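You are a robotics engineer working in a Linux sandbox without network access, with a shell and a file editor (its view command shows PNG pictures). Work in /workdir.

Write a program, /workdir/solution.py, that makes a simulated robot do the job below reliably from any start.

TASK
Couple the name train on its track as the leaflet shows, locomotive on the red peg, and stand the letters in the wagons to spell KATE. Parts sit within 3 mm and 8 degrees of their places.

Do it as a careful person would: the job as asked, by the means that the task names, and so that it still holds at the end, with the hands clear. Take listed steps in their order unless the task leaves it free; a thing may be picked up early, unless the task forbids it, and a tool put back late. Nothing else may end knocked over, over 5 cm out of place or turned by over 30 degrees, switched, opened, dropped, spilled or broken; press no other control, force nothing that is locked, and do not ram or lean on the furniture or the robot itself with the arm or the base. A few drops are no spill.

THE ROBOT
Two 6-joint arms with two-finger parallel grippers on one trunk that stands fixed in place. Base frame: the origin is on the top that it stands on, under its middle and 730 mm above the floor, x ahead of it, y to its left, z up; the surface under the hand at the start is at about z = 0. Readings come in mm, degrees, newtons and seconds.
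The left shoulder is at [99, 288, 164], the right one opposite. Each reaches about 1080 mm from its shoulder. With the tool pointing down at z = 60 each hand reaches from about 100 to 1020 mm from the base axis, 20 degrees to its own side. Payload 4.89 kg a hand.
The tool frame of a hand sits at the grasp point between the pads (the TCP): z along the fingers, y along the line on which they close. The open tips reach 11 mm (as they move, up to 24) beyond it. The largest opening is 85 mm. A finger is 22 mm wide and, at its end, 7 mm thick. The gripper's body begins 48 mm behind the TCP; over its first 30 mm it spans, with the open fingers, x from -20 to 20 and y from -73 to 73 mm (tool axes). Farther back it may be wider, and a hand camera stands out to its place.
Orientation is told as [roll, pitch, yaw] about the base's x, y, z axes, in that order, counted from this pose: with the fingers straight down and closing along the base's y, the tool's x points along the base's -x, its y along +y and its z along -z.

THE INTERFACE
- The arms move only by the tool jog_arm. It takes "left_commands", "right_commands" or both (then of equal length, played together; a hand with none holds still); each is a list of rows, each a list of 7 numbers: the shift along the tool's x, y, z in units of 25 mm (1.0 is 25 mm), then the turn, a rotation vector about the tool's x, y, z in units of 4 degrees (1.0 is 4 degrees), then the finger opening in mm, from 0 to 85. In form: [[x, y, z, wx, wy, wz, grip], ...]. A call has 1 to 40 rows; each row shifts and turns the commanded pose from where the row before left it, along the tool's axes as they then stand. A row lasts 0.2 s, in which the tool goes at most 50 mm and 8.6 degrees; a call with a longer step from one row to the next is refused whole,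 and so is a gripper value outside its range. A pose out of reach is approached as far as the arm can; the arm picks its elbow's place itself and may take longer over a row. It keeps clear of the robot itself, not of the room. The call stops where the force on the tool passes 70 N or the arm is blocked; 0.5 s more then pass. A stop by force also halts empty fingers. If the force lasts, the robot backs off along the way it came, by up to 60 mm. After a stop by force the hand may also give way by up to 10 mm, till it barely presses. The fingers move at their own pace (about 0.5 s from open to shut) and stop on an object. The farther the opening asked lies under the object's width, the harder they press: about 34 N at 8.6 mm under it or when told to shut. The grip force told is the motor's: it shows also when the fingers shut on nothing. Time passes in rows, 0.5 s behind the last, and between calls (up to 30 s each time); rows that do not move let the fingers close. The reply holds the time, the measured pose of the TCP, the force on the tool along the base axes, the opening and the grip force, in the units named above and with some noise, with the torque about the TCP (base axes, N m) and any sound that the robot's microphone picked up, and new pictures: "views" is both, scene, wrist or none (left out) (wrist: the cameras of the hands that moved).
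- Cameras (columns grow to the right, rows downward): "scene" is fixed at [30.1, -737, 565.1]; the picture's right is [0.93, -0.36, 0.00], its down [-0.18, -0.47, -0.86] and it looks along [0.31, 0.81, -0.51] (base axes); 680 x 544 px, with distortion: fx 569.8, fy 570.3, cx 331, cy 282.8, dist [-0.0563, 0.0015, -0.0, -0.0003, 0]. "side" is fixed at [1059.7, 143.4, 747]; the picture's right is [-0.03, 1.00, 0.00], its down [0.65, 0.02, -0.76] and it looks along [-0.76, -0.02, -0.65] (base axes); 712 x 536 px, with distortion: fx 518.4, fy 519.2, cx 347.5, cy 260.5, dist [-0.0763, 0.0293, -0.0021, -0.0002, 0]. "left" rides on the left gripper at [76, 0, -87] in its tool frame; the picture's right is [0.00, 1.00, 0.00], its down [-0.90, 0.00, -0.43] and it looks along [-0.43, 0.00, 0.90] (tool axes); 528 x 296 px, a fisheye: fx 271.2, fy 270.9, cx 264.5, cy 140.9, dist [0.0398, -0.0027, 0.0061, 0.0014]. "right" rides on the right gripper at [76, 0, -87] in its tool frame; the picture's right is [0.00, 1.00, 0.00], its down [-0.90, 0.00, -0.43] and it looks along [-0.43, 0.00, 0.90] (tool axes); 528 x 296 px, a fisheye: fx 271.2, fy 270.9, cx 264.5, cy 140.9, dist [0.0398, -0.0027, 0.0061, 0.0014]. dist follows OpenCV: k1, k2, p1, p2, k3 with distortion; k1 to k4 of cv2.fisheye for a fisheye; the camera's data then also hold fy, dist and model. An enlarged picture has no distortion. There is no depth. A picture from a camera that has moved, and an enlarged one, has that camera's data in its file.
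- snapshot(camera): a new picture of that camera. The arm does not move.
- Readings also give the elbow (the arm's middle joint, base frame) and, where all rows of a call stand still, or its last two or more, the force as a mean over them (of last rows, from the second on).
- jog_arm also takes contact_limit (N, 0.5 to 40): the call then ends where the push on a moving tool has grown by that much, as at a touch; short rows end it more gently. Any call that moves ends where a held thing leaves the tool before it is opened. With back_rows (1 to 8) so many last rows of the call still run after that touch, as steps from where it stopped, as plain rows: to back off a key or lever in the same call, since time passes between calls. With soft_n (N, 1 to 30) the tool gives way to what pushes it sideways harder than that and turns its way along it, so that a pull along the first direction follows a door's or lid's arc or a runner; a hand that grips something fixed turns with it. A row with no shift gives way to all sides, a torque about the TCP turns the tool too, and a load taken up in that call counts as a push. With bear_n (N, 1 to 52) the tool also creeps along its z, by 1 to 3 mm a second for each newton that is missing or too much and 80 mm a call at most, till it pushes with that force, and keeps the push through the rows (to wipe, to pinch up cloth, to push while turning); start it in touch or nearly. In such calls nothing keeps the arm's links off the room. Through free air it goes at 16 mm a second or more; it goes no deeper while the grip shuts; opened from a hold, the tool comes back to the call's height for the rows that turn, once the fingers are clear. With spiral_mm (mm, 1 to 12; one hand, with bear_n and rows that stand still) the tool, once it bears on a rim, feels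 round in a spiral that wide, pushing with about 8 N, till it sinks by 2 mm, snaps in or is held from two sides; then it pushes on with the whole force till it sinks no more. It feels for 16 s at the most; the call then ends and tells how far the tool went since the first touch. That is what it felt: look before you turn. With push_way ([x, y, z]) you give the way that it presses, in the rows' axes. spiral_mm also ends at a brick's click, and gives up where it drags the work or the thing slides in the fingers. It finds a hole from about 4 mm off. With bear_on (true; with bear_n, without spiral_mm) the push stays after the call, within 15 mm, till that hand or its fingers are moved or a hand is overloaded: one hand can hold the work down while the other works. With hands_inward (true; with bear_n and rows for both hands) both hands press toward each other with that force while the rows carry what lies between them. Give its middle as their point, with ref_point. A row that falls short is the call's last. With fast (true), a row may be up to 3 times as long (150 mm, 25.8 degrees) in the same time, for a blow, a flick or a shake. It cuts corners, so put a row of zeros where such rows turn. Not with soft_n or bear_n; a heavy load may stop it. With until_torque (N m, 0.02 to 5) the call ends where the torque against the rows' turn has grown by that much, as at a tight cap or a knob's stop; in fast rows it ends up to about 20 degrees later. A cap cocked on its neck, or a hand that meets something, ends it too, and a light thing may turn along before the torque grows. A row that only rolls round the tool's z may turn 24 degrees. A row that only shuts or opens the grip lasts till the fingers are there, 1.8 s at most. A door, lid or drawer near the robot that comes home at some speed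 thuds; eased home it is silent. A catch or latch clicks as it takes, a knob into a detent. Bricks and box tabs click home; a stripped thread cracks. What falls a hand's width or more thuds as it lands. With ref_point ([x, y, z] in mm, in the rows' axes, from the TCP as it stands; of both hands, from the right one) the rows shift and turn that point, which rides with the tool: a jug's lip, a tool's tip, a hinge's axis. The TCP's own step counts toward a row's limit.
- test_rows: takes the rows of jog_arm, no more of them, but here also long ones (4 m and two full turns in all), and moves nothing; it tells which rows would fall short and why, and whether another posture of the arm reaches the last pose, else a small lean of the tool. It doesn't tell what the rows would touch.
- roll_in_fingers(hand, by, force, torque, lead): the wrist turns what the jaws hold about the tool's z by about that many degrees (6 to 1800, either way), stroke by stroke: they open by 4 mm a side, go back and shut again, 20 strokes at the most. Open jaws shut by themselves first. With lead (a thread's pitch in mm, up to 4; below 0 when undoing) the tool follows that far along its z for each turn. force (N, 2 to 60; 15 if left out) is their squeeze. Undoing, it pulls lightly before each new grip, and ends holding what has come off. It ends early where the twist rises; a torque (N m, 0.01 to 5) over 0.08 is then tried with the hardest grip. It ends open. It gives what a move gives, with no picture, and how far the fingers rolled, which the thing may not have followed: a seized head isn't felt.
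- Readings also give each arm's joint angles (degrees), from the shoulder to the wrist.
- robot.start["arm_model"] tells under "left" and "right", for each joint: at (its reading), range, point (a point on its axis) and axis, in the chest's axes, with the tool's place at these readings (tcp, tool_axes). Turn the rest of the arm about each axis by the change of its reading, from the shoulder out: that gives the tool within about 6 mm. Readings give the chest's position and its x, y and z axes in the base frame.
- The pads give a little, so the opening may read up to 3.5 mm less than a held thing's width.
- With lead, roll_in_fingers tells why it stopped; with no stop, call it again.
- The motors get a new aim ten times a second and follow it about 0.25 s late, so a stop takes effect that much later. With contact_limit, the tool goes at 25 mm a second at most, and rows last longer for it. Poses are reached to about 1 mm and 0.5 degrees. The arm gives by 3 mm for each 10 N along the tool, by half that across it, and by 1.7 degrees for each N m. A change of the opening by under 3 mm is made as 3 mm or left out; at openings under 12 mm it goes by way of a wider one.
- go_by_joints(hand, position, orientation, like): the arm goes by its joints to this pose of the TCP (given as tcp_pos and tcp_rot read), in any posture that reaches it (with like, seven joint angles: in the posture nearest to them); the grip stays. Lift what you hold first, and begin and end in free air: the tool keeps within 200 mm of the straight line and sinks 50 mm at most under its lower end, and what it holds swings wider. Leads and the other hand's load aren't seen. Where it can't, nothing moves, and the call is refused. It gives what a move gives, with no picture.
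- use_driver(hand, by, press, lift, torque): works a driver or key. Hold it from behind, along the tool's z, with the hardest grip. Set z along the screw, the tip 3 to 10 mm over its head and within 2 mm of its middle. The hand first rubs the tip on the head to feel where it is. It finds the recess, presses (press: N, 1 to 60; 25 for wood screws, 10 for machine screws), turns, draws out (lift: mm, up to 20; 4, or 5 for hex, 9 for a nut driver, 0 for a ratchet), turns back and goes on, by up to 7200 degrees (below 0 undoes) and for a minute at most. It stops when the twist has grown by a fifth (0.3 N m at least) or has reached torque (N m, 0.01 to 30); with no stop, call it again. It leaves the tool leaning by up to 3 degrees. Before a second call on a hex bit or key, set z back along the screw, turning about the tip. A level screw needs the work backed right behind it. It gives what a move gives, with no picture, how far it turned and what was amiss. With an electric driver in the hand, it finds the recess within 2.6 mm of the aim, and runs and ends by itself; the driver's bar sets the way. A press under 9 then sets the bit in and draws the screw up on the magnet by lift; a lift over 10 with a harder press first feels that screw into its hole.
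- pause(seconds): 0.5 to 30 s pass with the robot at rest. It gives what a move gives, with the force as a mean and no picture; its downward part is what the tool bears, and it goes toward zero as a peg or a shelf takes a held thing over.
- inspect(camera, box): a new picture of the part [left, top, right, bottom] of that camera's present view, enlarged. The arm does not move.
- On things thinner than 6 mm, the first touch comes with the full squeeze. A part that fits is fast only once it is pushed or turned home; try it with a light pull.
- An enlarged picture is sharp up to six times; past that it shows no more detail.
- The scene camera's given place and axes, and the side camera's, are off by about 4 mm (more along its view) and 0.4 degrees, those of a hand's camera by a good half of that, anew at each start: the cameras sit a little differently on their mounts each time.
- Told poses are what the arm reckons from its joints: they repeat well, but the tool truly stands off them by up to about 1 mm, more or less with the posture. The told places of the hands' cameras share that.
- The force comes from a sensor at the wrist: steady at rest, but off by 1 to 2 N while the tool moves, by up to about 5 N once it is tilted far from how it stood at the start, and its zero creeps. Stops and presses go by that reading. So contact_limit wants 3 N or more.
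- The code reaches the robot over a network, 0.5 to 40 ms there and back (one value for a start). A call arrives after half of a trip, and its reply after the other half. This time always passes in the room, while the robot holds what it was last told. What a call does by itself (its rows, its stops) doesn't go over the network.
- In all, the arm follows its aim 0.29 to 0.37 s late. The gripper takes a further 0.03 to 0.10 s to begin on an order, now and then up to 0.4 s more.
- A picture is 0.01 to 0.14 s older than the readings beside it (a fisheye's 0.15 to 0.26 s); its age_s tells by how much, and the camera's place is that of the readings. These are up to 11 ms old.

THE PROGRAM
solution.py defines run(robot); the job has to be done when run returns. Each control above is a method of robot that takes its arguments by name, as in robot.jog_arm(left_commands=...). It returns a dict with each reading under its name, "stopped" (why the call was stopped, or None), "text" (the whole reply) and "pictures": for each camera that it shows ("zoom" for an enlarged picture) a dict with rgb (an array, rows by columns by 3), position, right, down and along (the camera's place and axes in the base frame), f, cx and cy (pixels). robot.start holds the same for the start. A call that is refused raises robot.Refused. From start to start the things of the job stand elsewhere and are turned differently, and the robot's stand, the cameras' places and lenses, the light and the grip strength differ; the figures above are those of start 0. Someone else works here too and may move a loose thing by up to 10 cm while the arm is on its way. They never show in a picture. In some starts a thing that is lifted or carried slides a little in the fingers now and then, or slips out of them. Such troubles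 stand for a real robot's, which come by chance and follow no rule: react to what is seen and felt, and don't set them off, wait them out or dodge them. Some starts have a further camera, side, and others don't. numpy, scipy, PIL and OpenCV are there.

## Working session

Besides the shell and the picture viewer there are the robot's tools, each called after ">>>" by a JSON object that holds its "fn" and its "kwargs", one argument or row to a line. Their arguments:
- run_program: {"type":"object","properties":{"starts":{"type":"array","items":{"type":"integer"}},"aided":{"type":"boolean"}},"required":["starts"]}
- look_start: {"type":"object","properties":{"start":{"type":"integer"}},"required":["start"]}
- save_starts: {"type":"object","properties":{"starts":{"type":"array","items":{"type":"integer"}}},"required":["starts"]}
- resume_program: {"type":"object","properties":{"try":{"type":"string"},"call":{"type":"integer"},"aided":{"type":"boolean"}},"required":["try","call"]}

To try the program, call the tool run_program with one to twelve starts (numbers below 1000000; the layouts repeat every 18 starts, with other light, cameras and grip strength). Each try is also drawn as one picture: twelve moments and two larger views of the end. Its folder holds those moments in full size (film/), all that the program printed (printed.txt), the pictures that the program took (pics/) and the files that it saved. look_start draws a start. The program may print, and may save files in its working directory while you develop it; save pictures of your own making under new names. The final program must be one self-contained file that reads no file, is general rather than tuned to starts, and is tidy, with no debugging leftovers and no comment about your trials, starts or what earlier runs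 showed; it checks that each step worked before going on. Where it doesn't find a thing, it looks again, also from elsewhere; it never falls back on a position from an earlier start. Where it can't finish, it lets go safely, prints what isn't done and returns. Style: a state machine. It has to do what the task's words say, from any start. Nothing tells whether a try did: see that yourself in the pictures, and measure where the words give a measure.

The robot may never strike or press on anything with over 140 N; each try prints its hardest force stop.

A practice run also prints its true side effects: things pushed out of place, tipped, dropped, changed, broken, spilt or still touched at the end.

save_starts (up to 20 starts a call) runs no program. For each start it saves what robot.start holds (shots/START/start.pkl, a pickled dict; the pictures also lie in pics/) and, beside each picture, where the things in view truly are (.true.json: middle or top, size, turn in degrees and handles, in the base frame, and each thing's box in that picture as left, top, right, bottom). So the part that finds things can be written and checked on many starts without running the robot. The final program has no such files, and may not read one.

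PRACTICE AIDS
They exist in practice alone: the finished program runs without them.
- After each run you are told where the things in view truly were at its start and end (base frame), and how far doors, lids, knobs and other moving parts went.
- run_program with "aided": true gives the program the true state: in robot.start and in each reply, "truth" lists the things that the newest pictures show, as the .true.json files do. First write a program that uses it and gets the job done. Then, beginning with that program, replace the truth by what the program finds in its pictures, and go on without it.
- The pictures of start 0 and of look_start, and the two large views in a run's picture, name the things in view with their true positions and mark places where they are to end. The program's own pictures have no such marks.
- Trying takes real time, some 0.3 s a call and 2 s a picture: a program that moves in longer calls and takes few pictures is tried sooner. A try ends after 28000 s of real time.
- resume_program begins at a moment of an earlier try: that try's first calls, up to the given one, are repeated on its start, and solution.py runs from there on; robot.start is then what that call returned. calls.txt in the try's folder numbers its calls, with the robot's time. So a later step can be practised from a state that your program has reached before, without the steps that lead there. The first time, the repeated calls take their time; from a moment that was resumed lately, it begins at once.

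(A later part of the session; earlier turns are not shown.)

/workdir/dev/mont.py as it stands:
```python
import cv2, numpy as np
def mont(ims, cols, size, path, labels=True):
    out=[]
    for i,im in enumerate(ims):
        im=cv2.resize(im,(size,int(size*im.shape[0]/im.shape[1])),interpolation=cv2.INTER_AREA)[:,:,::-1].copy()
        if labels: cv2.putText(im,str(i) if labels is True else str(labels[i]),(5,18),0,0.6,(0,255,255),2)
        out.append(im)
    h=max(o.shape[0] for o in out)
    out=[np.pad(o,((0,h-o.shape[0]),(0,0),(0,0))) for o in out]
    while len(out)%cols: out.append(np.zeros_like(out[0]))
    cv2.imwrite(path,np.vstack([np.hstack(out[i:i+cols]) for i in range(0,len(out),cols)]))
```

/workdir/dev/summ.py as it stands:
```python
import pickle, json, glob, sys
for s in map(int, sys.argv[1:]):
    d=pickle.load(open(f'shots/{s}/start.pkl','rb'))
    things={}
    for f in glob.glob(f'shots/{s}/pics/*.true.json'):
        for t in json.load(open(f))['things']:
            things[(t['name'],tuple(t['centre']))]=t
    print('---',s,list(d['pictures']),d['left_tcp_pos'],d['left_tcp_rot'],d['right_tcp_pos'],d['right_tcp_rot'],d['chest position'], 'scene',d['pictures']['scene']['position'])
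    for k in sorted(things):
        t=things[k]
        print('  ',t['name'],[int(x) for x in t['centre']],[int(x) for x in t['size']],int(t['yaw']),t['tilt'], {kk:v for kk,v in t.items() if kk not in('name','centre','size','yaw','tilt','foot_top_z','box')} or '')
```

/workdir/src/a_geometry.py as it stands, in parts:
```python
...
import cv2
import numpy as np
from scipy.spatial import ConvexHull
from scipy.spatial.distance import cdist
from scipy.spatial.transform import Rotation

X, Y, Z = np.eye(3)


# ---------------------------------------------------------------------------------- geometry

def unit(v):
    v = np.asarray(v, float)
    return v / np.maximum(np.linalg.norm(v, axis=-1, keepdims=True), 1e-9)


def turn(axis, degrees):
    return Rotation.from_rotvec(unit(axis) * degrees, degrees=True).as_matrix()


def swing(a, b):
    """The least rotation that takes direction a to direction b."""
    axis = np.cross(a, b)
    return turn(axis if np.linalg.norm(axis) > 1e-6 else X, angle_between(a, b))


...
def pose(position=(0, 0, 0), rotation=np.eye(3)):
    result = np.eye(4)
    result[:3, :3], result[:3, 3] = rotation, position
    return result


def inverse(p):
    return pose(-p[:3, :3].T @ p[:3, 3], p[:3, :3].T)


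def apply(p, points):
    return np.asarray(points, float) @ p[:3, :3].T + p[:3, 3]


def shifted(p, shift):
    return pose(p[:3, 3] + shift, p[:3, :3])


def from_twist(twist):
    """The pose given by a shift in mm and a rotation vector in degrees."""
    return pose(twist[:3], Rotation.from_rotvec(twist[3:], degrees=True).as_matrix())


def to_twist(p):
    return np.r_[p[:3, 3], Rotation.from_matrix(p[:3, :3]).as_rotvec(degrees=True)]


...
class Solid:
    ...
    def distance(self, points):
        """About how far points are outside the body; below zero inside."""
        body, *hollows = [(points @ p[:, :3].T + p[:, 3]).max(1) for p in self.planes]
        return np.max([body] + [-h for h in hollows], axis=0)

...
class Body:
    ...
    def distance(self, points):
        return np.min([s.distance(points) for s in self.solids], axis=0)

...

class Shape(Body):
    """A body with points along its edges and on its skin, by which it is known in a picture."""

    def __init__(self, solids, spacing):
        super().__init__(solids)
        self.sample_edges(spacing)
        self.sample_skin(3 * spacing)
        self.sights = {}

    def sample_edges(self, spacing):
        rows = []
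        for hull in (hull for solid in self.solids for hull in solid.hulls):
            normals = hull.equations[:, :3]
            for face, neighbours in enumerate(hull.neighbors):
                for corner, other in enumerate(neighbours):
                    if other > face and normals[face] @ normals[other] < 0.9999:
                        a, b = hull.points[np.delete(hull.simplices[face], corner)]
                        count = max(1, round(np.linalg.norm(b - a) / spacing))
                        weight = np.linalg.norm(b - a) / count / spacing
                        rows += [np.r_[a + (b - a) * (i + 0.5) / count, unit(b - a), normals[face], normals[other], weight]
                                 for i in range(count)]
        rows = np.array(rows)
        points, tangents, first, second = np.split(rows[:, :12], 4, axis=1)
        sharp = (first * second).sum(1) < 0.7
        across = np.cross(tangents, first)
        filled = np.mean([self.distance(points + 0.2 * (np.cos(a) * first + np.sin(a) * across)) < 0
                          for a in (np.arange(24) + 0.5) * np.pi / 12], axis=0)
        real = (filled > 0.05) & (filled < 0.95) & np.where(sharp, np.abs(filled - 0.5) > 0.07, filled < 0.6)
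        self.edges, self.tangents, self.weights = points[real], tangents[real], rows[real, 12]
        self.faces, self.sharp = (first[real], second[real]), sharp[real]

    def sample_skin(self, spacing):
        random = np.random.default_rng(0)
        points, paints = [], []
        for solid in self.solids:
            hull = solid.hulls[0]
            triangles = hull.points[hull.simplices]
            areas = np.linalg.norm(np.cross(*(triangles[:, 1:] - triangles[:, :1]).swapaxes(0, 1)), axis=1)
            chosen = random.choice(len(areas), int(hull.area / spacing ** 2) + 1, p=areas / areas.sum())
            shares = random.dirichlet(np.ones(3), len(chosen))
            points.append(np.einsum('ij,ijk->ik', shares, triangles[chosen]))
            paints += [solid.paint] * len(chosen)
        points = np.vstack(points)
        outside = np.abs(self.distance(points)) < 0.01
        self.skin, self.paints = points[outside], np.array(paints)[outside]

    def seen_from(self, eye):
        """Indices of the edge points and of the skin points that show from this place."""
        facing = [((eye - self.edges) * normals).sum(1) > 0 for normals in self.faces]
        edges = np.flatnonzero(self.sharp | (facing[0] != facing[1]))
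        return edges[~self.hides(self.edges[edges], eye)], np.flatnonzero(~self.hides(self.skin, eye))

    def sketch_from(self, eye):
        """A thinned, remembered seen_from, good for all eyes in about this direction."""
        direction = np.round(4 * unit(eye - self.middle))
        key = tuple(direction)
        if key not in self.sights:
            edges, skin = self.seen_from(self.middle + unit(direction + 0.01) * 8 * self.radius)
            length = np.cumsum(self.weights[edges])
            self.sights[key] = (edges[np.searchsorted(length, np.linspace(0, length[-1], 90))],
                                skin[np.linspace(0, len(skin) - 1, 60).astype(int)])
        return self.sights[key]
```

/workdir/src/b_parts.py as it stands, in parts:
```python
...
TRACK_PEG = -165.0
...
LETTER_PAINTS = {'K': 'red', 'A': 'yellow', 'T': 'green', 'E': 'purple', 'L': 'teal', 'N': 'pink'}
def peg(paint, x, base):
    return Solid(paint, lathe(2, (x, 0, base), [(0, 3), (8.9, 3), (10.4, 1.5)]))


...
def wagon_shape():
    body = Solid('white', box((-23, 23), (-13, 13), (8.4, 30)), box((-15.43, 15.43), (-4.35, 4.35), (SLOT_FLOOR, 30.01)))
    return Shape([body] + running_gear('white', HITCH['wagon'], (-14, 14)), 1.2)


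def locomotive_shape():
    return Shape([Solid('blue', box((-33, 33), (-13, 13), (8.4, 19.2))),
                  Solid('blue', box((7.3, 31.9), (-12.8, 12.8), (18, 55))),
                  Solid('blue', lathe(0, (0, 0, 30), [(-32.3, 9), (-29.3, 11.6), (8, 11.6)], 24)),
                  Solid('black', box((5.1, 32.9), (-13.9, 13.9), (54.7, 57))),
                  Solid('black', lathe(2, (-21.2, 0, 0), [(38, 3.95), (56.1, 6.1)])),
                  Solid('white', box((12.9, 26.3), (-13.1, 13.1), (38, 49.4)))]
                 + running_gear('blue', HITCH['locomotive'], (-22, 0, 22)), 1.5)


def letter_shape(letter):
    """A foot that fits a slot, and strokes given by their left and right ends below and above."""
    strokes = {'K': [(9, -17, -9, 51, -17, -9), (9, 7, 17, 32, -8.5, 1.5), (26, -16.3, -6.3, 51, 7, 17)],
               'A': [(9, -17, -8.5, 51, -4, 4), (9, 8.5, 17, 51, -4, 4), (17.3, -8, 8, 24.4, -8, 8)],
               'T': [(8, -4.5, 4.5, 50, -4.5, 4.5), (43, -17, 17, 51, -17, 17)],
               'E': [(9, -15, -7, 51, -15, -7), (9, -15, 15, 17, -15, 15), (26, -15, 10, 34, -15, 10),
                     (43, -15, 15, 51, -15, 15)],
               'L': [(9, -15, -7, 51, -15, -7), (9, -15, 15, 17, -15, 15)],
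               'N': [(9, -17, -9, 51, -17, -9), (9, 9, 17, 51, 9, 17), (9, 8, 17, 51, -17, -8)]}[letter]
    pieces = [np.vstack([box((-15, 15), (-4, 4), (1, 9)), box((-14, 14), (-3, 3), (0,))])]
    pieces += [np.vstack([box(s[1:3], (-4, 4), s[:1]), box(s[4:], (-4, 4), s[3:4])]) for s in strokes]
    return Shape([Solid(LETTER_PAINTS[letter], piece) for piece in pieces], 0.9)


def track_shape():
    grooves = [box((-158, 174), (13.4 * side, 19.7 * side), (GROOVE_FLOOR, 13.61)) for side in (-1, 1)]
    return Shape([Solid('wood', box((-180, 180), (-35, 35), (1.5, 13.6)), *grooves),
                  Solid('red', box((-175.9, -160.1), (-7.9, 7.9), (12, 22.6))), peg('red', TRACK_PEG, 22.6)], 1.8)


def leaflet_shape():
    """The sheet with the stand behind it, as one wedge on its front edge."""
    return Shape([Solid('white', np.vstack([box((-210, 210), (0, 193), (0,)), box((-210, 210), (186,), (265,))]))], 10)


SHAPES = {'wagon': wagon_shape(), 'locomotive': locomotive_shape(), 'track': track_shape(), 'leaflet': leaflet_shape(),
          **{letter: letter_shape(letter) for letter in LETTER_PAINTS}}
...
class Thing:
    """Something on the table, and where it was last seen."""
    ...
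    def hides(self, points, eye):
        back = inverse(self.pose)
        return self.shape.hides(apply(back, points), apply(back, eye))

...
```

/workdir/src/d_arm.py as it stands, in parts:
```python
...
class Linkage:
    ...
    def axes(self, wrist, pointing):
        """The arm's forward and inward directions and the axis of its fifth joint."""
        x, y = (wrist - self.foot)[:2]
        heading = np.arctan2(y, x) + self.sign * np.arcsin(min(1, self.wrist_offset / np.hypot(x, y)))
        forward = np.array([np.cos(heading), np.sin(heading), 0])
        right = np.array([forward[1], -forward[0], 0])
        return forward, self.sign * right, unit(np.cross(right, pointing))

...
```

View /workdir/dev/a.png

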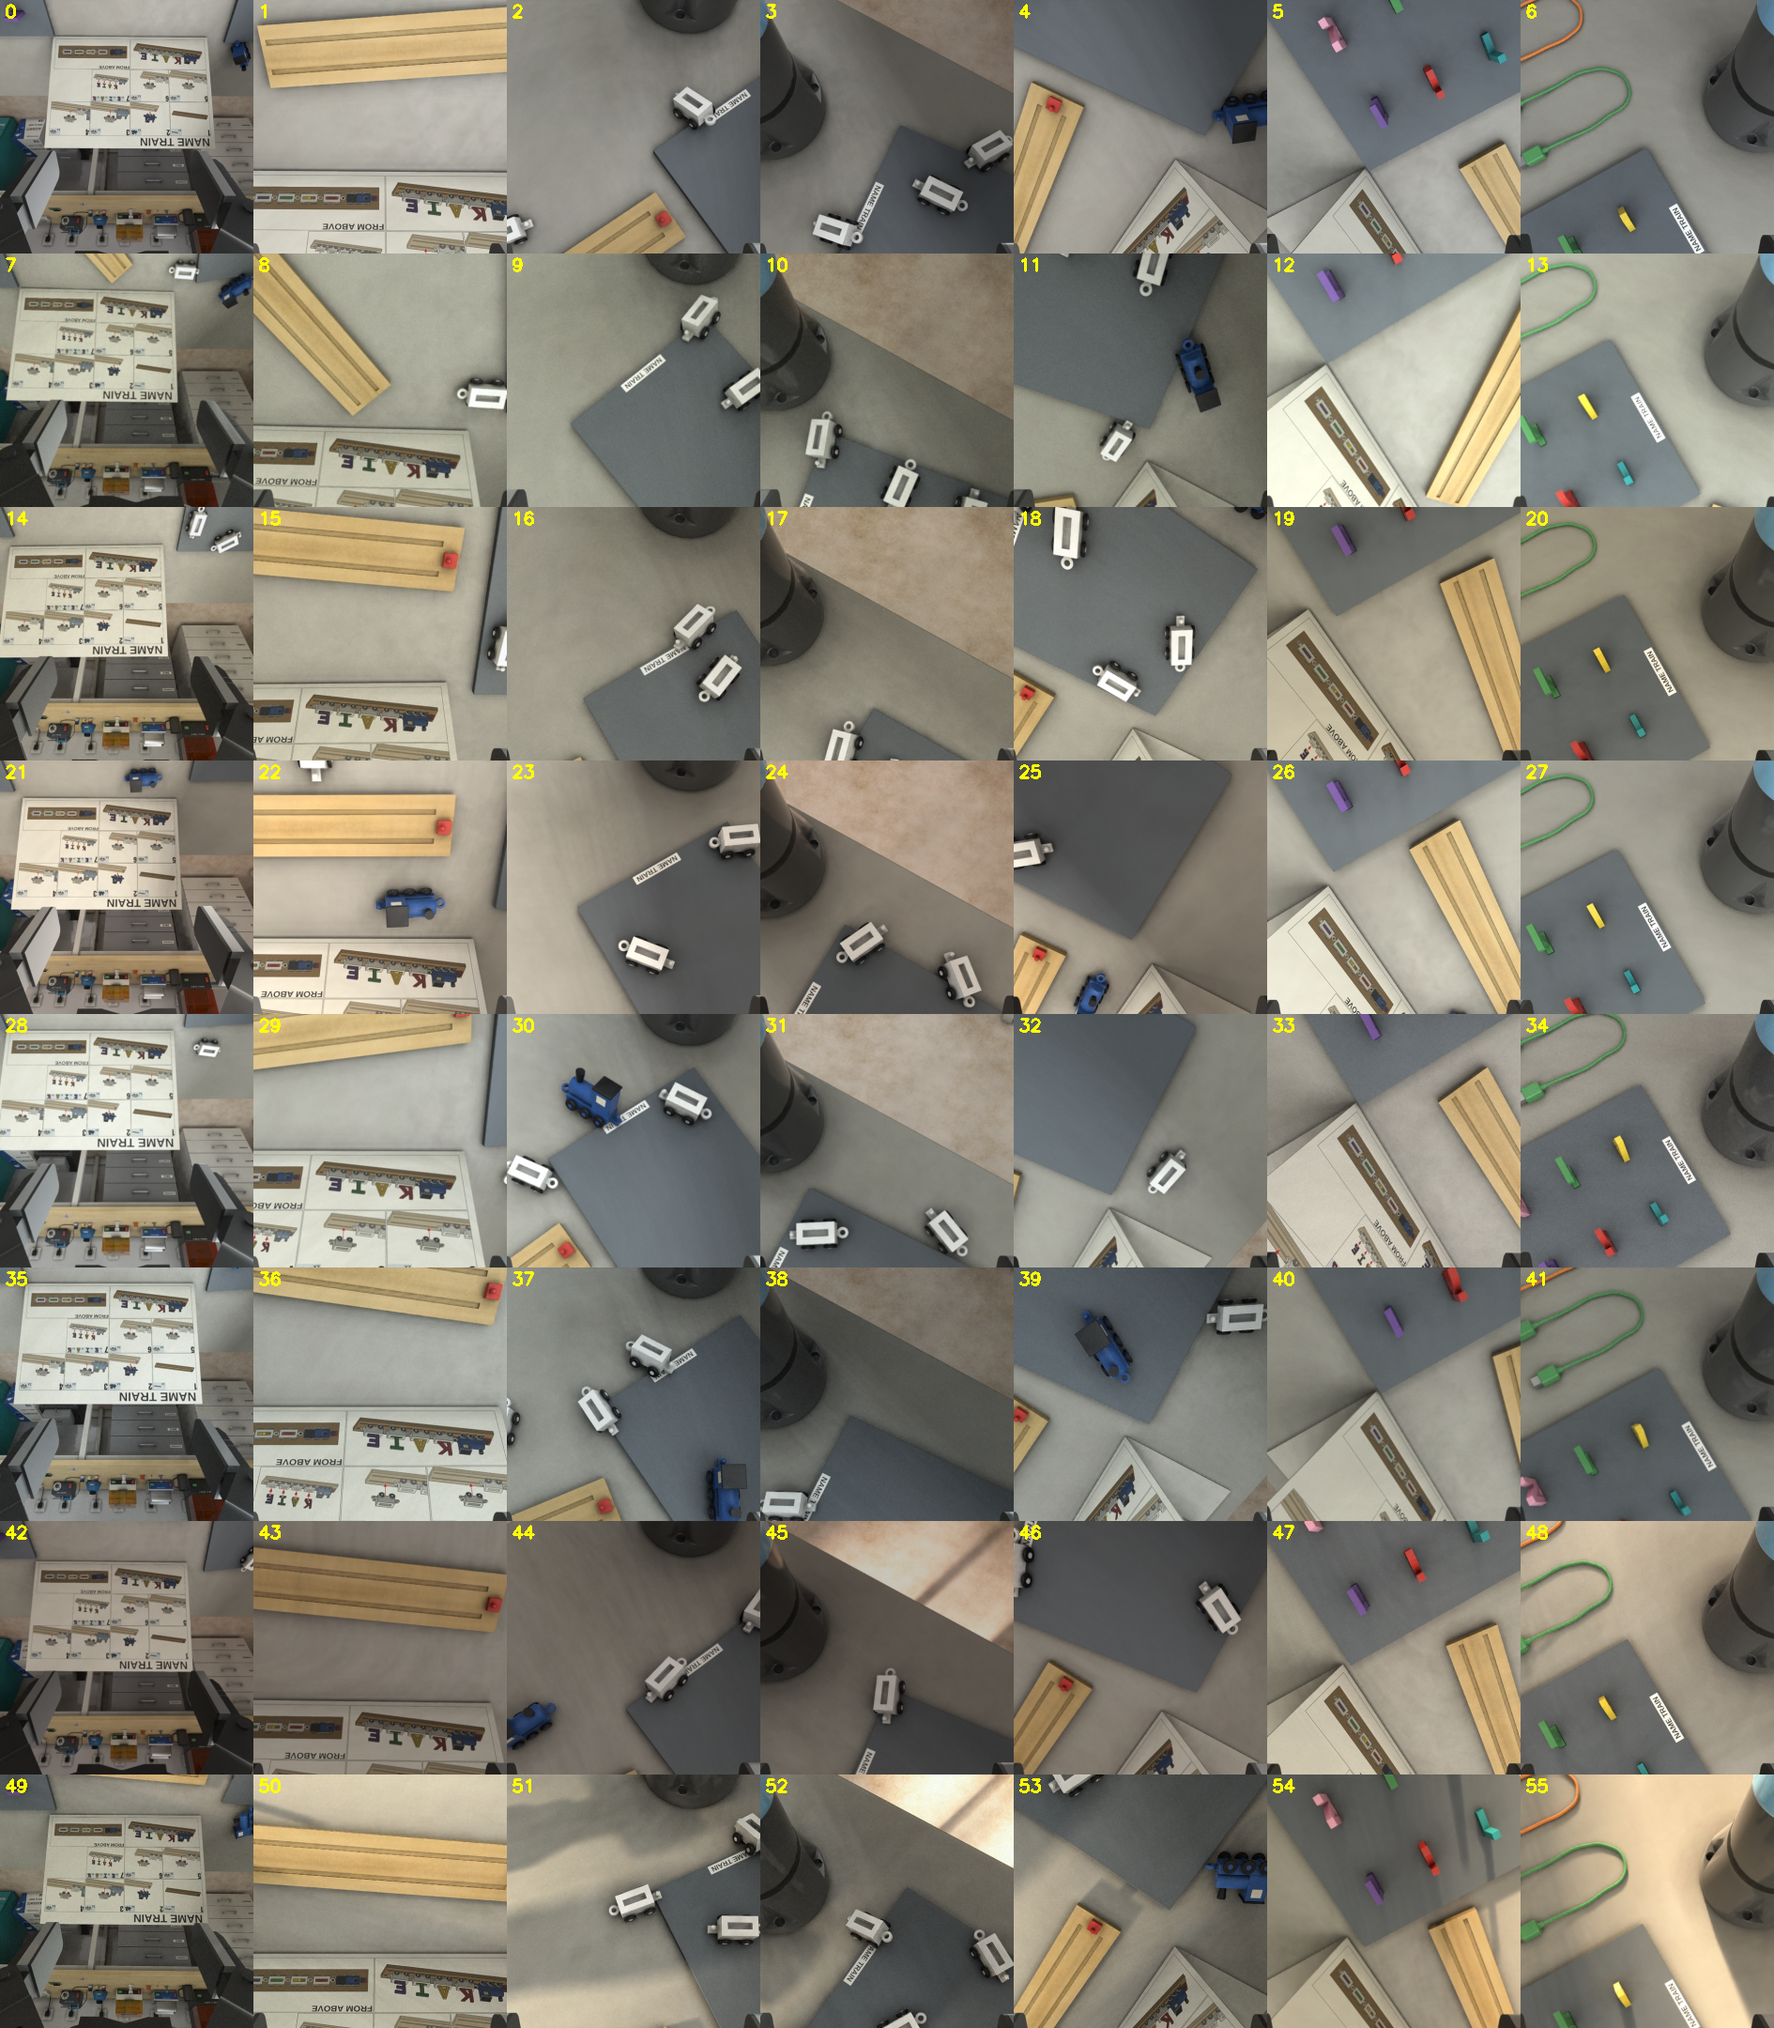

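```bash
cd /workdir && cat > dev/common.py <<'EOF'
import sys, pickle, json, glob, time
sys.path.insert(0, 'dev')
from mont import mont
def load(*names):
    g = {}
    import types
    m = types.ModuleType('sol'); sys.modules['sol'] = m
    src = ''.join(open(f'src/{n}').read() for n in names)
    open('/tmp/sol_cat.py', 'w').write(src)
    exec(compile(src, '/tmp/sol_cat.py', 'exec'), m.__dict__)
    return {k: v for k, v in m.__dict__.items() if not k.startswith('__')}
def truth(s):
    things = {}
    for f in glob.glob(f'shots/{s % 18}/pics/*.true.json'):
        for t in json.load(open(f))['things']:
            things[(t['name'], tuple(t['centre']))] = t
    return list(things.values())
EOF
python3 dev/summ.py 3 12; python3 - <<'EOF'
import sys; sys.path.insert(0,'dev')
from common import *
globals().update(load('a_geometry.py','b_parts.py'))
import collections
S=collections.defaultdict(list)
for s in (0,3,4,5,7,9,12,13,14):
    d=pickle.load(open(f'runs/006_start{s}/out.pkl','rb'))
    for v in d['views'][1:]:
        p=v['pic']; rgb=cv2.GaussianBlur(p['rgb'].astype(np.float32),(0,0),1)
        px=rgb[::4,::4].reshape(-1,3); sat=1-px.min(1)/px.max(1).clip(1)
        g=np.median((px/px.mean(1,keepdims=True))[sat<=np.percentile(sat,50)],axis=0)
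        hsv=cv2.cvtColor((rgb/g/255).astype(np.float32),cv2.COLOR_RGB2HSV)
        R=np.array([p['right'],p['down'],p['along']])
        for t in truth(s):
            q=R@(np.array(t['centre'])-p['position']); u=q[:2]/q[2]*p['f']+[p['cx'],p['cy']]
            if q[2]>0 and (u>30).all() and (u<498).all():
                w=hsv[int(u[1])-25:int(u[1])+25,int(u[0])-25:int(u[0])+25].reshape(-1,3)
                w=w[w[:,1]>np.percentile(w[:,1],85)]
                S[t['name']].append(np.r_[np.median((w[:,0]+30)%360)-30,np.median(w[:,1]),np.median(w[:,2])])
for k,v in S.items():
    v=np.array(v); print(k,len(v),'h',np.percentile(v[:,0],[0,50,100]).round(),'s',np.percentile(v[:,1],[0,50,100]).round(2),'v',np.percentile(v[:,2],[0,50,100]).round(2))
EOF
```

```text
--- 3 ['scene', 'right', 'left', 'side'] [544.7, 134.9, 320.0] [0.0, 0.0, -0.1] [599.3, -256.2, 331.7] [0.1, 0.0, -0.2] [0.0, -0.0, 163.9] scene [288.9 966.7 580.1]
   green letter [314, -415, 30] [34, 8, 51] -84 0 
   name train leaflet [567, -82, 133] [420, 193, 265] -91 0 
   pink letter [388, -408, 30] [34, 8, 51] -84 0 
   purple letter [378, -308, 30] [30, 8, 51] -84 0 
   red letter [304, -315, 30] [34, 8, 51] -84 0 
   toy locomotive [333, 526, 17] [94, 37, 57] 169 96 
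   toy wagon [152, 87, 15] [74, 37, 30] -26 0 
   toy wagon [152, 171, 15] [74, 37, 30] 90 0 
   toy wagon [171, 280, 20] [74, 37, 30] -1 25 
   toy wagon [258, 358, 27] [74, 37, 30] -99 0 
   train track [346, -15, 17] [360, 70, 33] 82 0 
   wagon board [327, 316, 6] [240, 280, 12] -93 0 
   yellow letter [239, -422, 30] [34, 8, 51] -84 0 
--- 12 ['scene', 'right', 'left', 'side'] [631.7, 125.2, 247.4] [0.0, -0.1, 0.0] [505.8, -242.8, 337.5] [0.1, -0.1, -0.1] [-0.1, -0.1, 163.9] scene [ 34.1 890.8 402. ]
   green letter [325, -415, 30] [34, 8, 51] -90 0 
   letter board [320, -365, 6] [240, 280, 12] -90 0 
   name train leaflet [560, -40, 133] [420, 193, 265] -90 0 
   pink letter [400, -415, 30] [34, 8, 51] -90 0 
   purple letter [400, -315, 30] [30, 8, 51] -90 0 
   red letter [325, -315, 30] [34, 8, 51] -90 0 
   teal letter [250, -315, 30] [30, 8, 51] -90 0 
   toy locomotive [385, 269, 41] [94, 37, 57] 151 0 
   toy wagon [160, 64, 15] [74, 37, 30] -42 0 
   toy wagon [178, 282, 20] [74, 37, 30] 29 17 
   toy wagon [210, 186, 20] [74, 37, 30] 4 21 
   toy wagon [502, 377, 16] [74, 37, 30] -147 5 
   train track [301, -34, 17] [360, 70, 33] -97 0 
   wagon board [334, 315, 6] [240, 280, 12] -86 0 
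   yellow letter [250, -415, 30] [34, 8, 51] -90 0 
train track 20 h [35. 37. 38.] s [0.36 0.39 0.5 ] v [0.5  0.73 0.95]
toy wagon 54 h [ 31. 220. 249.] s [0.03 0.07 0.16] v [0.2  0.58 1.08]
wagon board 14 h [202. 214. 267.] s [0.01 0.03 0.17] v [0.27 0.37 0.45]
green letter 15 h [116. 117. 133.] s [0.38 0.41 0.42] v [0.47 0.59 0.72]
pink letter 13 h [-25. -11. -10.] s [0.36 0.39 0.41] v [0.43 0.54 0.68]
letter board 16 h [ 35. 212. 221.] s [0.01 0.02 0.17] v [0.34 0.42 0.55]
purple letter 14 h [261. 273. 275.] s [0.39 0.42 0.46] v [0.27 0.48 0.78]
red letter 12 h [2. 3. 4.] s [0.72 0.75 0.8 ] v [0.39 0.51 0.72]
teal letter 13 h [171. 185. 186.] s [0.57 0.6  0.63] v [0.33 0.55 0.77]
yellow letter 11 h [44. 49. 57.] s [0.65 0.7  0.75] v [0.79 0.9  1.  ]
toy locomotive 11 h [217. 219. 220.] s [0.66 0.68 0.69] v [0.23 0.39 0.63]
```

```bash
cd /workdir && python3 - <<'EOF'
import re
p='src/a_geometry.py'; s=open(p).read()
old=s[s.index('class Shape(Body):'):s.index('    def sample_edges')]
new='''class Shape(Body):
    """A body with points along its edges and on its skin, by which it is known in a picture.

    It is searched for by what lies within extent of its landmark; rests lists the directions that
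    can point up when it lies at rest.
    """

    def __init__(self, solids, spacing, rests, landmark=None, extent=None):
        super().__init__(solids)
        self.rests = unit(rests)
        self.landmark = self.middle if landmark is None else np.array(landmark, float)
        self.extent = extent or self.radius
        self.sample_edges(spacing)
        self.sample_skin(2 * spacing)
        self.sketches = {}

'''
s=s.replace(old,new)
old=s[s.index('    def sample_skin'):]
new='''    def sample_skin(self, spacing):
        random = np.random.default_rng(0)
        rows, paints = [], []
        for solid in self.solids:
            hull = solid.hulls[0]
            triangles = hull.points[hull.simplices]
            areas = np.linalg.norm(np.cross(*(triangles[:, 1:] - triangles[:, :1]).swapaxes(0, 1)), axis=1)
            faces = random.choice(len(areas), int(hull.area / spacing ** 2) + 1, p=areas / areas.sum())
            shares = random.dirichlet(np.ones(3), len(faces))
            rows.append(np.c_[np.einsum('ij,ijk->ik', shares, triangles[faces]), hull.equations[faces, :3]])
            paints += [PAINTS.index(solid.paint)] * len(faces)
        rows = np.vstack(rows)
        outside = np.abs(self.distance(rows[:, :3])) < 0.01
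        self.skin, self.normals, self.paints = rows[outside, :3], rows[outside, 3:], np.array(paints)[outside]

    def edges_from(self, eye):
        """Indices of the edge points that show from this place."""
        facing = [((eye - self.edges) * normals).sum(1) > 0 for normals in self.faces]
        edges = np.flatnonzero(self.sharp | (facing[0] != facing[1]))
        return edges[~self.hides(self.edges[edges], eye)]

    def sketch_from(self, eye):
        """Indices of a few evenly spread edge and skin points that show from about this direction."""
        def spread(indices, points, weights, count):
            total = np.cumsum(weights * (np.linalg.norm(points - self.landmark, axis=1) <= self.extent))
            return indices[np.searchsorted(total, np.linspace(0.005, 0.995, count) * total[-1])]

        key = tuple(np.round(4 * unit(eye - self.landmark)))
        if key not in self.sketches:
            direction = unit(np.add(key, 0.02))
            eye = self.landmark + 8 * self.extent * direction
            edges, skin = self.edges_from(eye), np.flatnonzero(~self.hides(self.skin, eye))
            breadth = self.weights[edges] * np.linalg.norm(np.cross(self.tangents[edges], direction), axis=1)
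            self.sketches[key] = (spread(edges, self.edges[edges], breadth, 110),
                                  spread(skin, self.skin[skin], np.abs(self.normals[skin] @ direction), 50))
        return self.sketches[key]
'''
s=s.replace(old,new)
s=s.replace("X, Y, Z = np.eye(3)\n","""X, Y, Z = np.eye(3)

# Of each colour: its hue, how far the hue may be off, and its least saturation.
COLOURS = {'red': (2, 14, 0.55), 'wood': (37, 12, 0.3), 'yellow': (50, 14, 0.52), 'green': (124, 26, 0.28),
           'teal': (182, 18, 0.4), 'blue': (219, 16, 0.45), 'purple': (270, 22, 0.28), 'pink': (343, 17, 0.22)}
PAINTS = ['white', 'black', *COLOURS]
""")
s=s.replace("import numpy as np\n","import numpy as np\nfrom numpy.lib.stride_tricks import sliding_window_view\n")
open(p,'w').write(s)
p='src/b_parts.py'; s=open(p).read()
s=s.replace("(-14, 14)), 1.2)","(-14, 14)), 1.2, [Z, Y, -Y, -Z])")
s=s.replace("(-22, 0, 22)), 1.5)","(-22, 0, 22)), 1.5, [Z, Y - 0.1 * Z, -Y - 0.1 * Z, -Z])")
s=s.replace("for piece in pieces], 0.9)","for piece in pieces], 0.9, [Z, Y, -Y])")
s=s.replace("peg('red', TRACK_PEG, 22.6)], 1.8)","peg('red', TRACK_PEG, 22.6)],\n                 1.8, [Z], landmark=(TRACK_PEG, 0, 22.6), extent=70)")
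s=s.replace("(265,))]))], 10)","(265,))]))], 10, [Z])")
open(p,'w').write(s)
EOF
cat > src/c_vision.py <<'EOF'


# ------------------------------------------------------------------------------------ vision
# Slack is how far a pose may be from where it is expected: mm along, then degrees about, the base axes.

SLANTS = 12
LOOSE = np.array([20, 20, 8, 15, 15, 20.0])
LEVEL = np.array([20, 20, 2, 0.5, 0.5, 10.0])


def ramp(values, low, high):
    return np.clip((values - low) / (high - low), 0, 1)


def blur(image, sigma):
    return cv2.GaussianBlur(image, (0, 0), sigma, borderType=cv2.BORDER_REPLICATE)


def nudged(p, twist, pivot):
    """The pose shifted along the base axes and turned about the pivot."""
    return pose(pivot) @ from_twist(twist) @ pose(-pivot) @ p


def offset_of(p, origin, pivot):
    """The twist by which nudged takes origin to p."""
    return to_twist(pose(-pivot) @ p @ inverse(origin) @ pose(pivot))


def resting_poses(shape, place, rests, tilts=(20,), step=12):
    """Poses with the landmark at this place: on each rest, also leaning, and turned all round."""
    leans = [np.eye(3)] + [turn(turn(Z, way) @ X, tilt) for tilt in tilts for way in range(0, 360, 60)]
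    turns = [turn(Z, yaw) for yaw in range(0, 360, step)]
    rotations = [yaw @ lean @ swing(up, Z) for up in rests for lean in leans for yaw in turns]
    return [pose(place - rotation @ shape.landmark, rotation) for rotation in rotations]


@dataclass
class Sighting:
    """A thing as fitted to one picture; the information is that of a twist about its middle."""
    thing: Thing
    information: np.ndarray
    score: float
    shown: float


class View:
    """One picture, with the pose of its camera and the things that may hide others in it."""

    def __init__(self, picture, camera, blockers=()):
        self.camera, self.eye, self.blockers = camera, camera[:3, 3], list(blockers)
        self.focus, self.centre = picture['f'], np.array([picture['cx'], picture['cy']])
        self.image = blur(picture['rgb'].astype(np.float32), 0.8)
        self.size = np.array(self.image.shape[1::-1])
        self.brightness = blur(self.image.mean(2), 8) + 30
        self.paints = self.paint_maps()

    def paint_maps(self):
        """For each paint, how much each pixel looks like it, with the light's own colour taken out."""
        pixels = self.image[::4, ::4].reshape(-1, 3) + 1
        paleness = pixels.min(1) / pixels.max(1)
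        greys = pixels[paleness >= np.percentile(paleness, 65)]
        balanced = blur(self.image, 0.8) / np.median(greys / greys.mean(1, keepdims=True), axis=0)
        hue, saturation, value = cv2.split(cv2.cvtColor(balanced, cv2.COLOR_RGB2HSV))
        lightness = value / np.maximum(cv2.blur(value, (121, 121)), 1)
        maps = [ramp(saturation, 0.4, 0.25) * ramp(lightness, 0.5, 1.1), ramp(lightness, 0.85, 0.55) * ramp(saturation, 0.6, 0.4)]
        for middle, spread, least in COLOURS.values():
            maps.append(ramp(np.abs((hue - middle + 180) % 360 - 180), 1.3 * spread, 0.7 * spread)
                        * ramp(saturation, least - 0.07, least + 0.04) * ramp(value, 10, 25))
        return np.array(maps, np.float32)

    def project(self, points):
        local = apply(inverse(self.camera), points)
        return self.focus * local[..., :2] / np.maximum(local[..., 2:], 1) + self.centre

    def point_at(self, pixel, height):
        ray = self.camera[:3, :3] @ np.r_[(pixel - self.centre) / self.focus, 1]
        return self.eye + ray * (height - self.eye[2]) / min(ray[2], -0.05)

    def scale_at(self, point):
        """Pixels to the mm."""
        return self.focus / max((point - self.eye) @ self.camera[:3, 2], 1)

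    def shows(self, points, but=None):
        pixels = self.project(points)
        shown = ((pixels > 3) & (pixels < self.size - 4)).all(1)
        for blocker in self.blockers:
            if blocker is not but and shown.any():
                shown[shown] = ~blocker.hides(points[shown], self.eye)
        return shown

    def sample(self, image, pixels):
        return cv2.remap(image, pixels.astype(np.float32), None, cv2.INTER_LINEAR, borderMode=cv2.BORDER_REPLICATE)

    def spots(self, kind, height):
        """Places at this height where the picture has the colours of such a thing, the likeliest first."""
        shape = SHAPES[kind]
        scale = self.scale_at(self.point_at(self.size / 2, height))
        if kind == 'wagon':
            grey = self.image.min(2)
            relief = ramp(np.abs(blur(grey, scale) - blur(grey, 3 * scale)) / self.brightness, 0.02, 0.12)
            evidence, least = blur(relief * self.paints[:2].max(0), 11 * scale), 0.15
        else:
            paint = {'locomotive': 'blue', 'track': 'red', **LETTER_PAINTS}[kind]
            evidence, least = blur(self.paints[PAINTS.index(paint)], min(0.22 * shape.radius, 9) * scale), 0.12
        window = np.ones((int(30 * scale) | 1,) * 2, np.uint8)
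        peaks = np.argwhere((evidence > least) & (evidence == cv2.dilate(evidence, window)))
        peaks = sorted(peaks, key=lambda peak: -evidence[tuple(peak)])[:10]
        return [point for point in (self.point_at(peak[::-1], height) for peak in peaks) if self.shows(point[None])[0]]

    def layers(self, corner, pitch, count):
        """A square cut from the picture: where it has edges of each slant, then each paint."""
        grid = corner + pitch * np.stack(np.meshgrid(np.arange(count), np.arange(count)), axis=-1)
        patch = self.sample(blur(self.image, 0.4 * pitch), grid) / self.sample(self.brightness, grid)[..., None]
        down, right = np.gradient(patch, axis=(0, 1))
        xx, yy, xy = (right * right).sum(2), (down * down).sum(2), (right * down).sum(2)
        strength, slant = ramp(np.sqrt(xx + yy), 0.02, 0.14) ** 0.7, np.arctan2(2 * xy, xx - yy)
        edges = [strength * ramp(np.cos(slant - 2 * np.pi * i / SLANTS), 0.3, 0.9) for i in range(SLANTS)]
        edges = [blur(cv2.dilate(layer.astype(np.float32), np.ones((2, 2))), 0.8) for layer in edges]
        layers = np.array(edges + [self.sample(paint, grid) for paint in self.paints])
        layers[:, ((grid < 0) | (grid > self.size - 1)).any(2)] = 0.3
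        return (255 * layers).astype(np.uint8)

    def match(self, shape, poses, radius, count):
        """The few poses whose sketch suits the picture best when slid across it by up to radius."""
        poses = np.array(poses)
        place = apply(poses[0], shape.landmark)
        scale = self.scale_at(place)
        pitch = max(1.0, scale * shape.extent / 32)
        slide = int(radius * scale / pitch) + 1
        half = int(1.5 * shape.extent * scale / pitch) + slide
        corner = self.project(place) - half * pitch
        windows = sliding_window_view(self.layers(corner, pitch, 2 * half + 1), (2 * slide + 1,) * 2, axis=(1, 2))
        results = []
        for p in poses:
            edges, skin = shape.sketch_from(apply(inverse(p), self.eye))
            points = np.vstack([shape.edges[edges], shape.skin[skin], shape.edges[edges] + shape.tangents[edges]])
            pixels, ahead = np.split(self.project(apply(p, points)), [len(edges) + len(skin)])
            along = ahead - pixels[:len(edges)]
            slants = np.round(np.arctan2(along[:, 0], -along[:, 1]) * SLANTS / np.pi).astype(int) % SLANTS
            cells = np.clip(np.round((pixels - corner) / pitch).astype(int) - slide, 0, windows.shape[1] - 1)
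            scores = windows[np.r_[slants, SLANTS + shape.paints[skin]], cells[:, 1], cells[:, 0]].sum(0, dtype=np.uint16)
            best = np.unravel_index(scores.argmax(), scores.shape)
            shift = self.camera[:3, :2] @ (np.array(best[::-1]) - slide) * pitch / scale
            results.append((scores[best] * np.linalg.eigvalsh(np.cov(pixels.T)).prod() ** 0.05, shifted(p, shift)))
        chosen = []
        for _, p in sorted(results, key=lambda result: -result[0]):
            if len(chosen) < count and all(np.trace(p[:3, :3].T @ other[:3, :3]) < 2.8 for other in chosen):
                chosen.append(p)
        return chosen

    def edge_offsets(self, pixels, normals, reach):
        """How far along each normal the nearest good edge lies, and how plain it is."""
        steps = np.arange(-reach - 2, reach + 3)
        lines = pixels[:, None] + steps[:, None] * normals[:, None]
        aside = normals[:, None, ::-1] * (1, -1)
        first, second = self.sample(self.image, lines + aside), self.sample(self.image, lines - aside)
        across = np.linalg.norm((first + second)[:, 2:] - (first + second)[:, :-2], axis=2) / 2
        along = np.linalg.norm(first - second, axis=2)[:, 2:-2]
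        before, here, after = across[:, :-2], across[:, 1:-1], across[:, 2:]
        plain = ramp(here / self.sample(self.brightness, pixels[:, None]), 0.025, 0.12) * ramp(along / (here + 1e-3), 0.6, 0.3)
        plain *= (here >= before) & (here > after)
        best = np.arange(len(pixels)), (plain * np.exp(-(steps[2:-2] / reach) ** 2)).argmax(1)
        bend = np.minimum(before[best] - 2 * here[best] + after[best], -1e-3)
        return steps[2:-2][best[1]] + np.clip(0.5 * (before[best] - after[best]) / bend, -1, 1), plain[best]

    def edge_terms(self, thing, edges, reach):
        """For the edge points: how a twist of the thing moves them, their offsets, plainness and weights."""
        points = apply(thing.pose, thing.shape.edges[edges])
        pixels = self.project(points)
        along = self.project(points + thing.shape.tangents[edges] @ thing.pose[:3, :3].T) - pixels
        normals = unit(along[:, ::-1] * (1, -1))
        local = apply(inverse(self.camera), points)
        slopes = np.c_[normals, -(normals * local[:, :2]).sum(1) / local[:, 2]] * self.focus / local[:, 2:]
        slopes = slopes @ self.camera[:3, :3].T
        lengths = thing.shape.weights[edges] * np.linalg.norm(along, axis=1) * local[:, 2] / self.focus
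        return (np.c_[slopes, np.radians(np.cross(points - thing.middle, slopes))],
                *self.edge_offsets(pixels, normals, reach), lengths)

    def fit(self, known, start, slack, axes=np.eye(3)):
        """The Sighting got by drawing the edges of a thing from the start pose onto those of the picture."""
        thing = Thing(known.kind, start)
        both = np.kron(np.eye(2), axes)
        stiffness = both @ np.diag(slack ** -2.0) @ both.T
        widest = int(np.clip(0.1 * min(thing.shape.extent, 120) * self.scale_at(thing.middle), 5, 16))
        for reaches in ((widest, widest, widest * 2 // 3, widest // 2 + 1), (4, 3, 3, 3)):
            edges = thing.shape.edges_from(apply(inverse(thing.pose), self.eye))
            shown = self.shows(apply(thing.pose, thing.shape.edges[edges]), but=known)
            if shown.sum() < 25:
                return Sighting(thing, stiffness, 0.0, 0.0)
            for reach in reaches:
                slopes, offsets, plain, lengths = self.edge_terms(thing, edges[shown], reach)
                weights = lengths * plain / (1 + (3 * offsets / reach) ** 2) / reach ** 2
                information = slopes.T @ (weights[:, None] * slopes)
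                pull = slopes.T @ (weights * offsets) - stiffness @ offset_of(thing.pose, start, thing.middle)
                thing.pose = nudged(thing.pose, np.linalg.solve(information + stiffness, pull), thing.middle)
        found = np.average(plain * np.exp(-(offsets / 1.3) ** 2), weights=lengths)
        return Sighting(thing, information, found * self.likeness(thing, known), shown.mean())

    def likeness(self, thing, known):
        """How well the picture has the thing's paints on it, and not its colour around it."""
        shape = thing.shape
        skin = shape.sketch_from(apply(inverse(thing.pose), self.eye))[1]
        points = apply(thing.pose, shape.skin[skin])
        shown = self.shows(points, but=known)
        if not shown.any():
            return 1.0
        columns, rows = self.project(points[shown]).round().astype(int).T
        painted = self.paints[shape.paints[skin][shown], rows, columns].mean()
        if thing.kind not in LETTER_PAINTS:
            return ramp(painted, 0.1, 0.6)
        covered = np.zeros(self.size[::-1], np.uint8)
        for solid in shape.solids:
            outline = self.project(apply(thing.pose, solid.hulls[0].points)).round().astype(np.int32)
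            cv2.fillConvexPoly(covered, cv2.convexHull(outline), 1)
        outside = cv2.distanceTransform(1 - covered, cv2.DIST_L2, 3)
        colour = self.paints[shape.paints[0]]
        spilt = colour[(outside > 2) & (outside < 12 * self.scale_at(thing.middle))].sum()
        return ramp(painted, 0.1, 0.7) * (1 - spilt / (spilt + colour[covered > 0].sum() + 1)) ** 2

    def find(self, known, poses, radius, slack, count=8, axes=np.eye(3)):
        """The best Sighting of the thing near any of these poses."""
        fits = [self.fit(known, p, slack, axes) for p in self.match(known.shape, poses, radius, count)]
        return max(fits, key=lambda sighting: sighting.score * min(1, sighting.shown + 0.5))
EOF
cat >> dev/common.py <<'EOF'
import numpy as np, cv2
def cam_of(p):
    from scipy.spatial.transform import Rotation
    T = np.eye(4); T[:3, :3] = Rotation.from_matrix(np.array([p['right'], p['down'], p['along']]).T).as_matrix(); T[:3, 3] = p['position']; return T
def overlay(g, view, things, k=2, texts=None, rgb=None):
    im = cv2.resize((view.image if rgb is None else rgb).clip(0, 255).astype(np.uint8), None, fx=k, fy=k, interpolation=cv2.INTER_CUBIC)
    for i, t in enumerate(things):
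        e = t.shape.edges_from(g['apply'](g['inverse'](t.pose), view.eye))
        P = g['apply'](t.pose, t.shape.edges[e]); uv = view.project(P); sh = view.shows(P, but=t)
        for u, s in zip(uv, sh):
            if np.abs(u).max() < 3000: cv2.circle(im, tuple(((u + .5) * k * 16 - 8).astype(int)), 14, (255, 0, 255) if s else (0, 120, 255), -1, cv2.LINE_AA, 4)
        if texts is not None:
            u = (view.project(g['apply'](t.pose, t.shape.landmark)) * k).clip(30, 528 * k - 90).astype(int)
            cv2.putText(im, texts[i], tuple(u + [-30, 50]), 0, 0.45 * k, (255, 255, 0), 2)
    return im
NAMES = {'wagon': 'toy wagon', 'locomotive': 'toy locomotive', 'track': 'train track', 'leaflet': 'name train leaflet', 'K': 'red letter', 'A': 'yellow letter', 'T': 'green letter', 'E': 'purple letter', 'L': 'teal letter', 'N': 'pink letter'}
EOF
cat > dev/v_leaflet.py <<'EOF'
import sys; sys.path.insert(0,'dev')
from common import *
g=load('a_geometry.py','b_parts.py','c_vision.py','d_arm.py'); globals().update(g)
ims=[]
for s in (0,3,4,5,7,9,12,13,14):
    d=pickle.load(open(f'runs/006_start{s}/out.pkl','rb')); v=d['views'][0]
    view=View(v['pic'],cam_of(v['pic']))
    t=[t for t in truth(s) if t['name']=='name train leaflet'][0]
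    R=turn(Z,t['yaw']); th=Thing('leaflet',pose(np.array(t['centre'])-R@SHAPES['leaflet'].middle,R))
    t0=time.time()
    sh=SHAPES['leaflet']
    poses=[pose(np.array([x,0,0]),turn(Z,yaw)) for x in (500,440,560) for yaw in range(-120,-55,5)]
    f=view.find(Thing('leaflet',np.eye(4)),poses,170,LEVEL)
    print(s,t['centre'],t['yaw'],f.thing.middle.round(1),round(f.score,2),round(f.shown,2),round(time.time()-t0,2))
    ims.append(overlay(g,view,[th,f.thing],1,rgb=v['pic']['rgb']))
mont(ims,3,600,'dev/a.png')
EOF
python3 dev/v_leaflet.py
```

```text
0 [611.0, 9.0, 133.0] -90.0 [607.1   6.8 139.6] 0.54 1.0 0.08
3 [567.0, -82.0, 133.0] -91.0 [615.2 -56.9  74.3] 0.47 1.0 0.06
4 [614.0, -86.0, 133.0] -91.0 [661.2 -81.  216.6] 0.54 1.0 0.07
5 [618.0, -109.0, 133.0] -89.0 [ 632.8 -103.1  105.9] 0.47 1.0 0.03
7 [621.0, -73.0, 133.0] -90.0 [663.2 -69.2 209.2] 0.29 1.0 0.05
9 [560.0, -90.0, 133.0] -90.0 [607.6 -68.5  74.6] 0.51 1.0 0.04
12 [560.0, -40.0, 133.0] -90.0 [611.6 -83.8  80.2] 0.32 1.0 0.06
13 [620.0, -43.0, 133.0] -91.0 [662.7 -34.3 215.6] 0.24 1.0 0.05
14 [621.0, -8.0, 133.0] -90.0 [672.7  -4.4 215.1] 0.37 1.0 0.04
```

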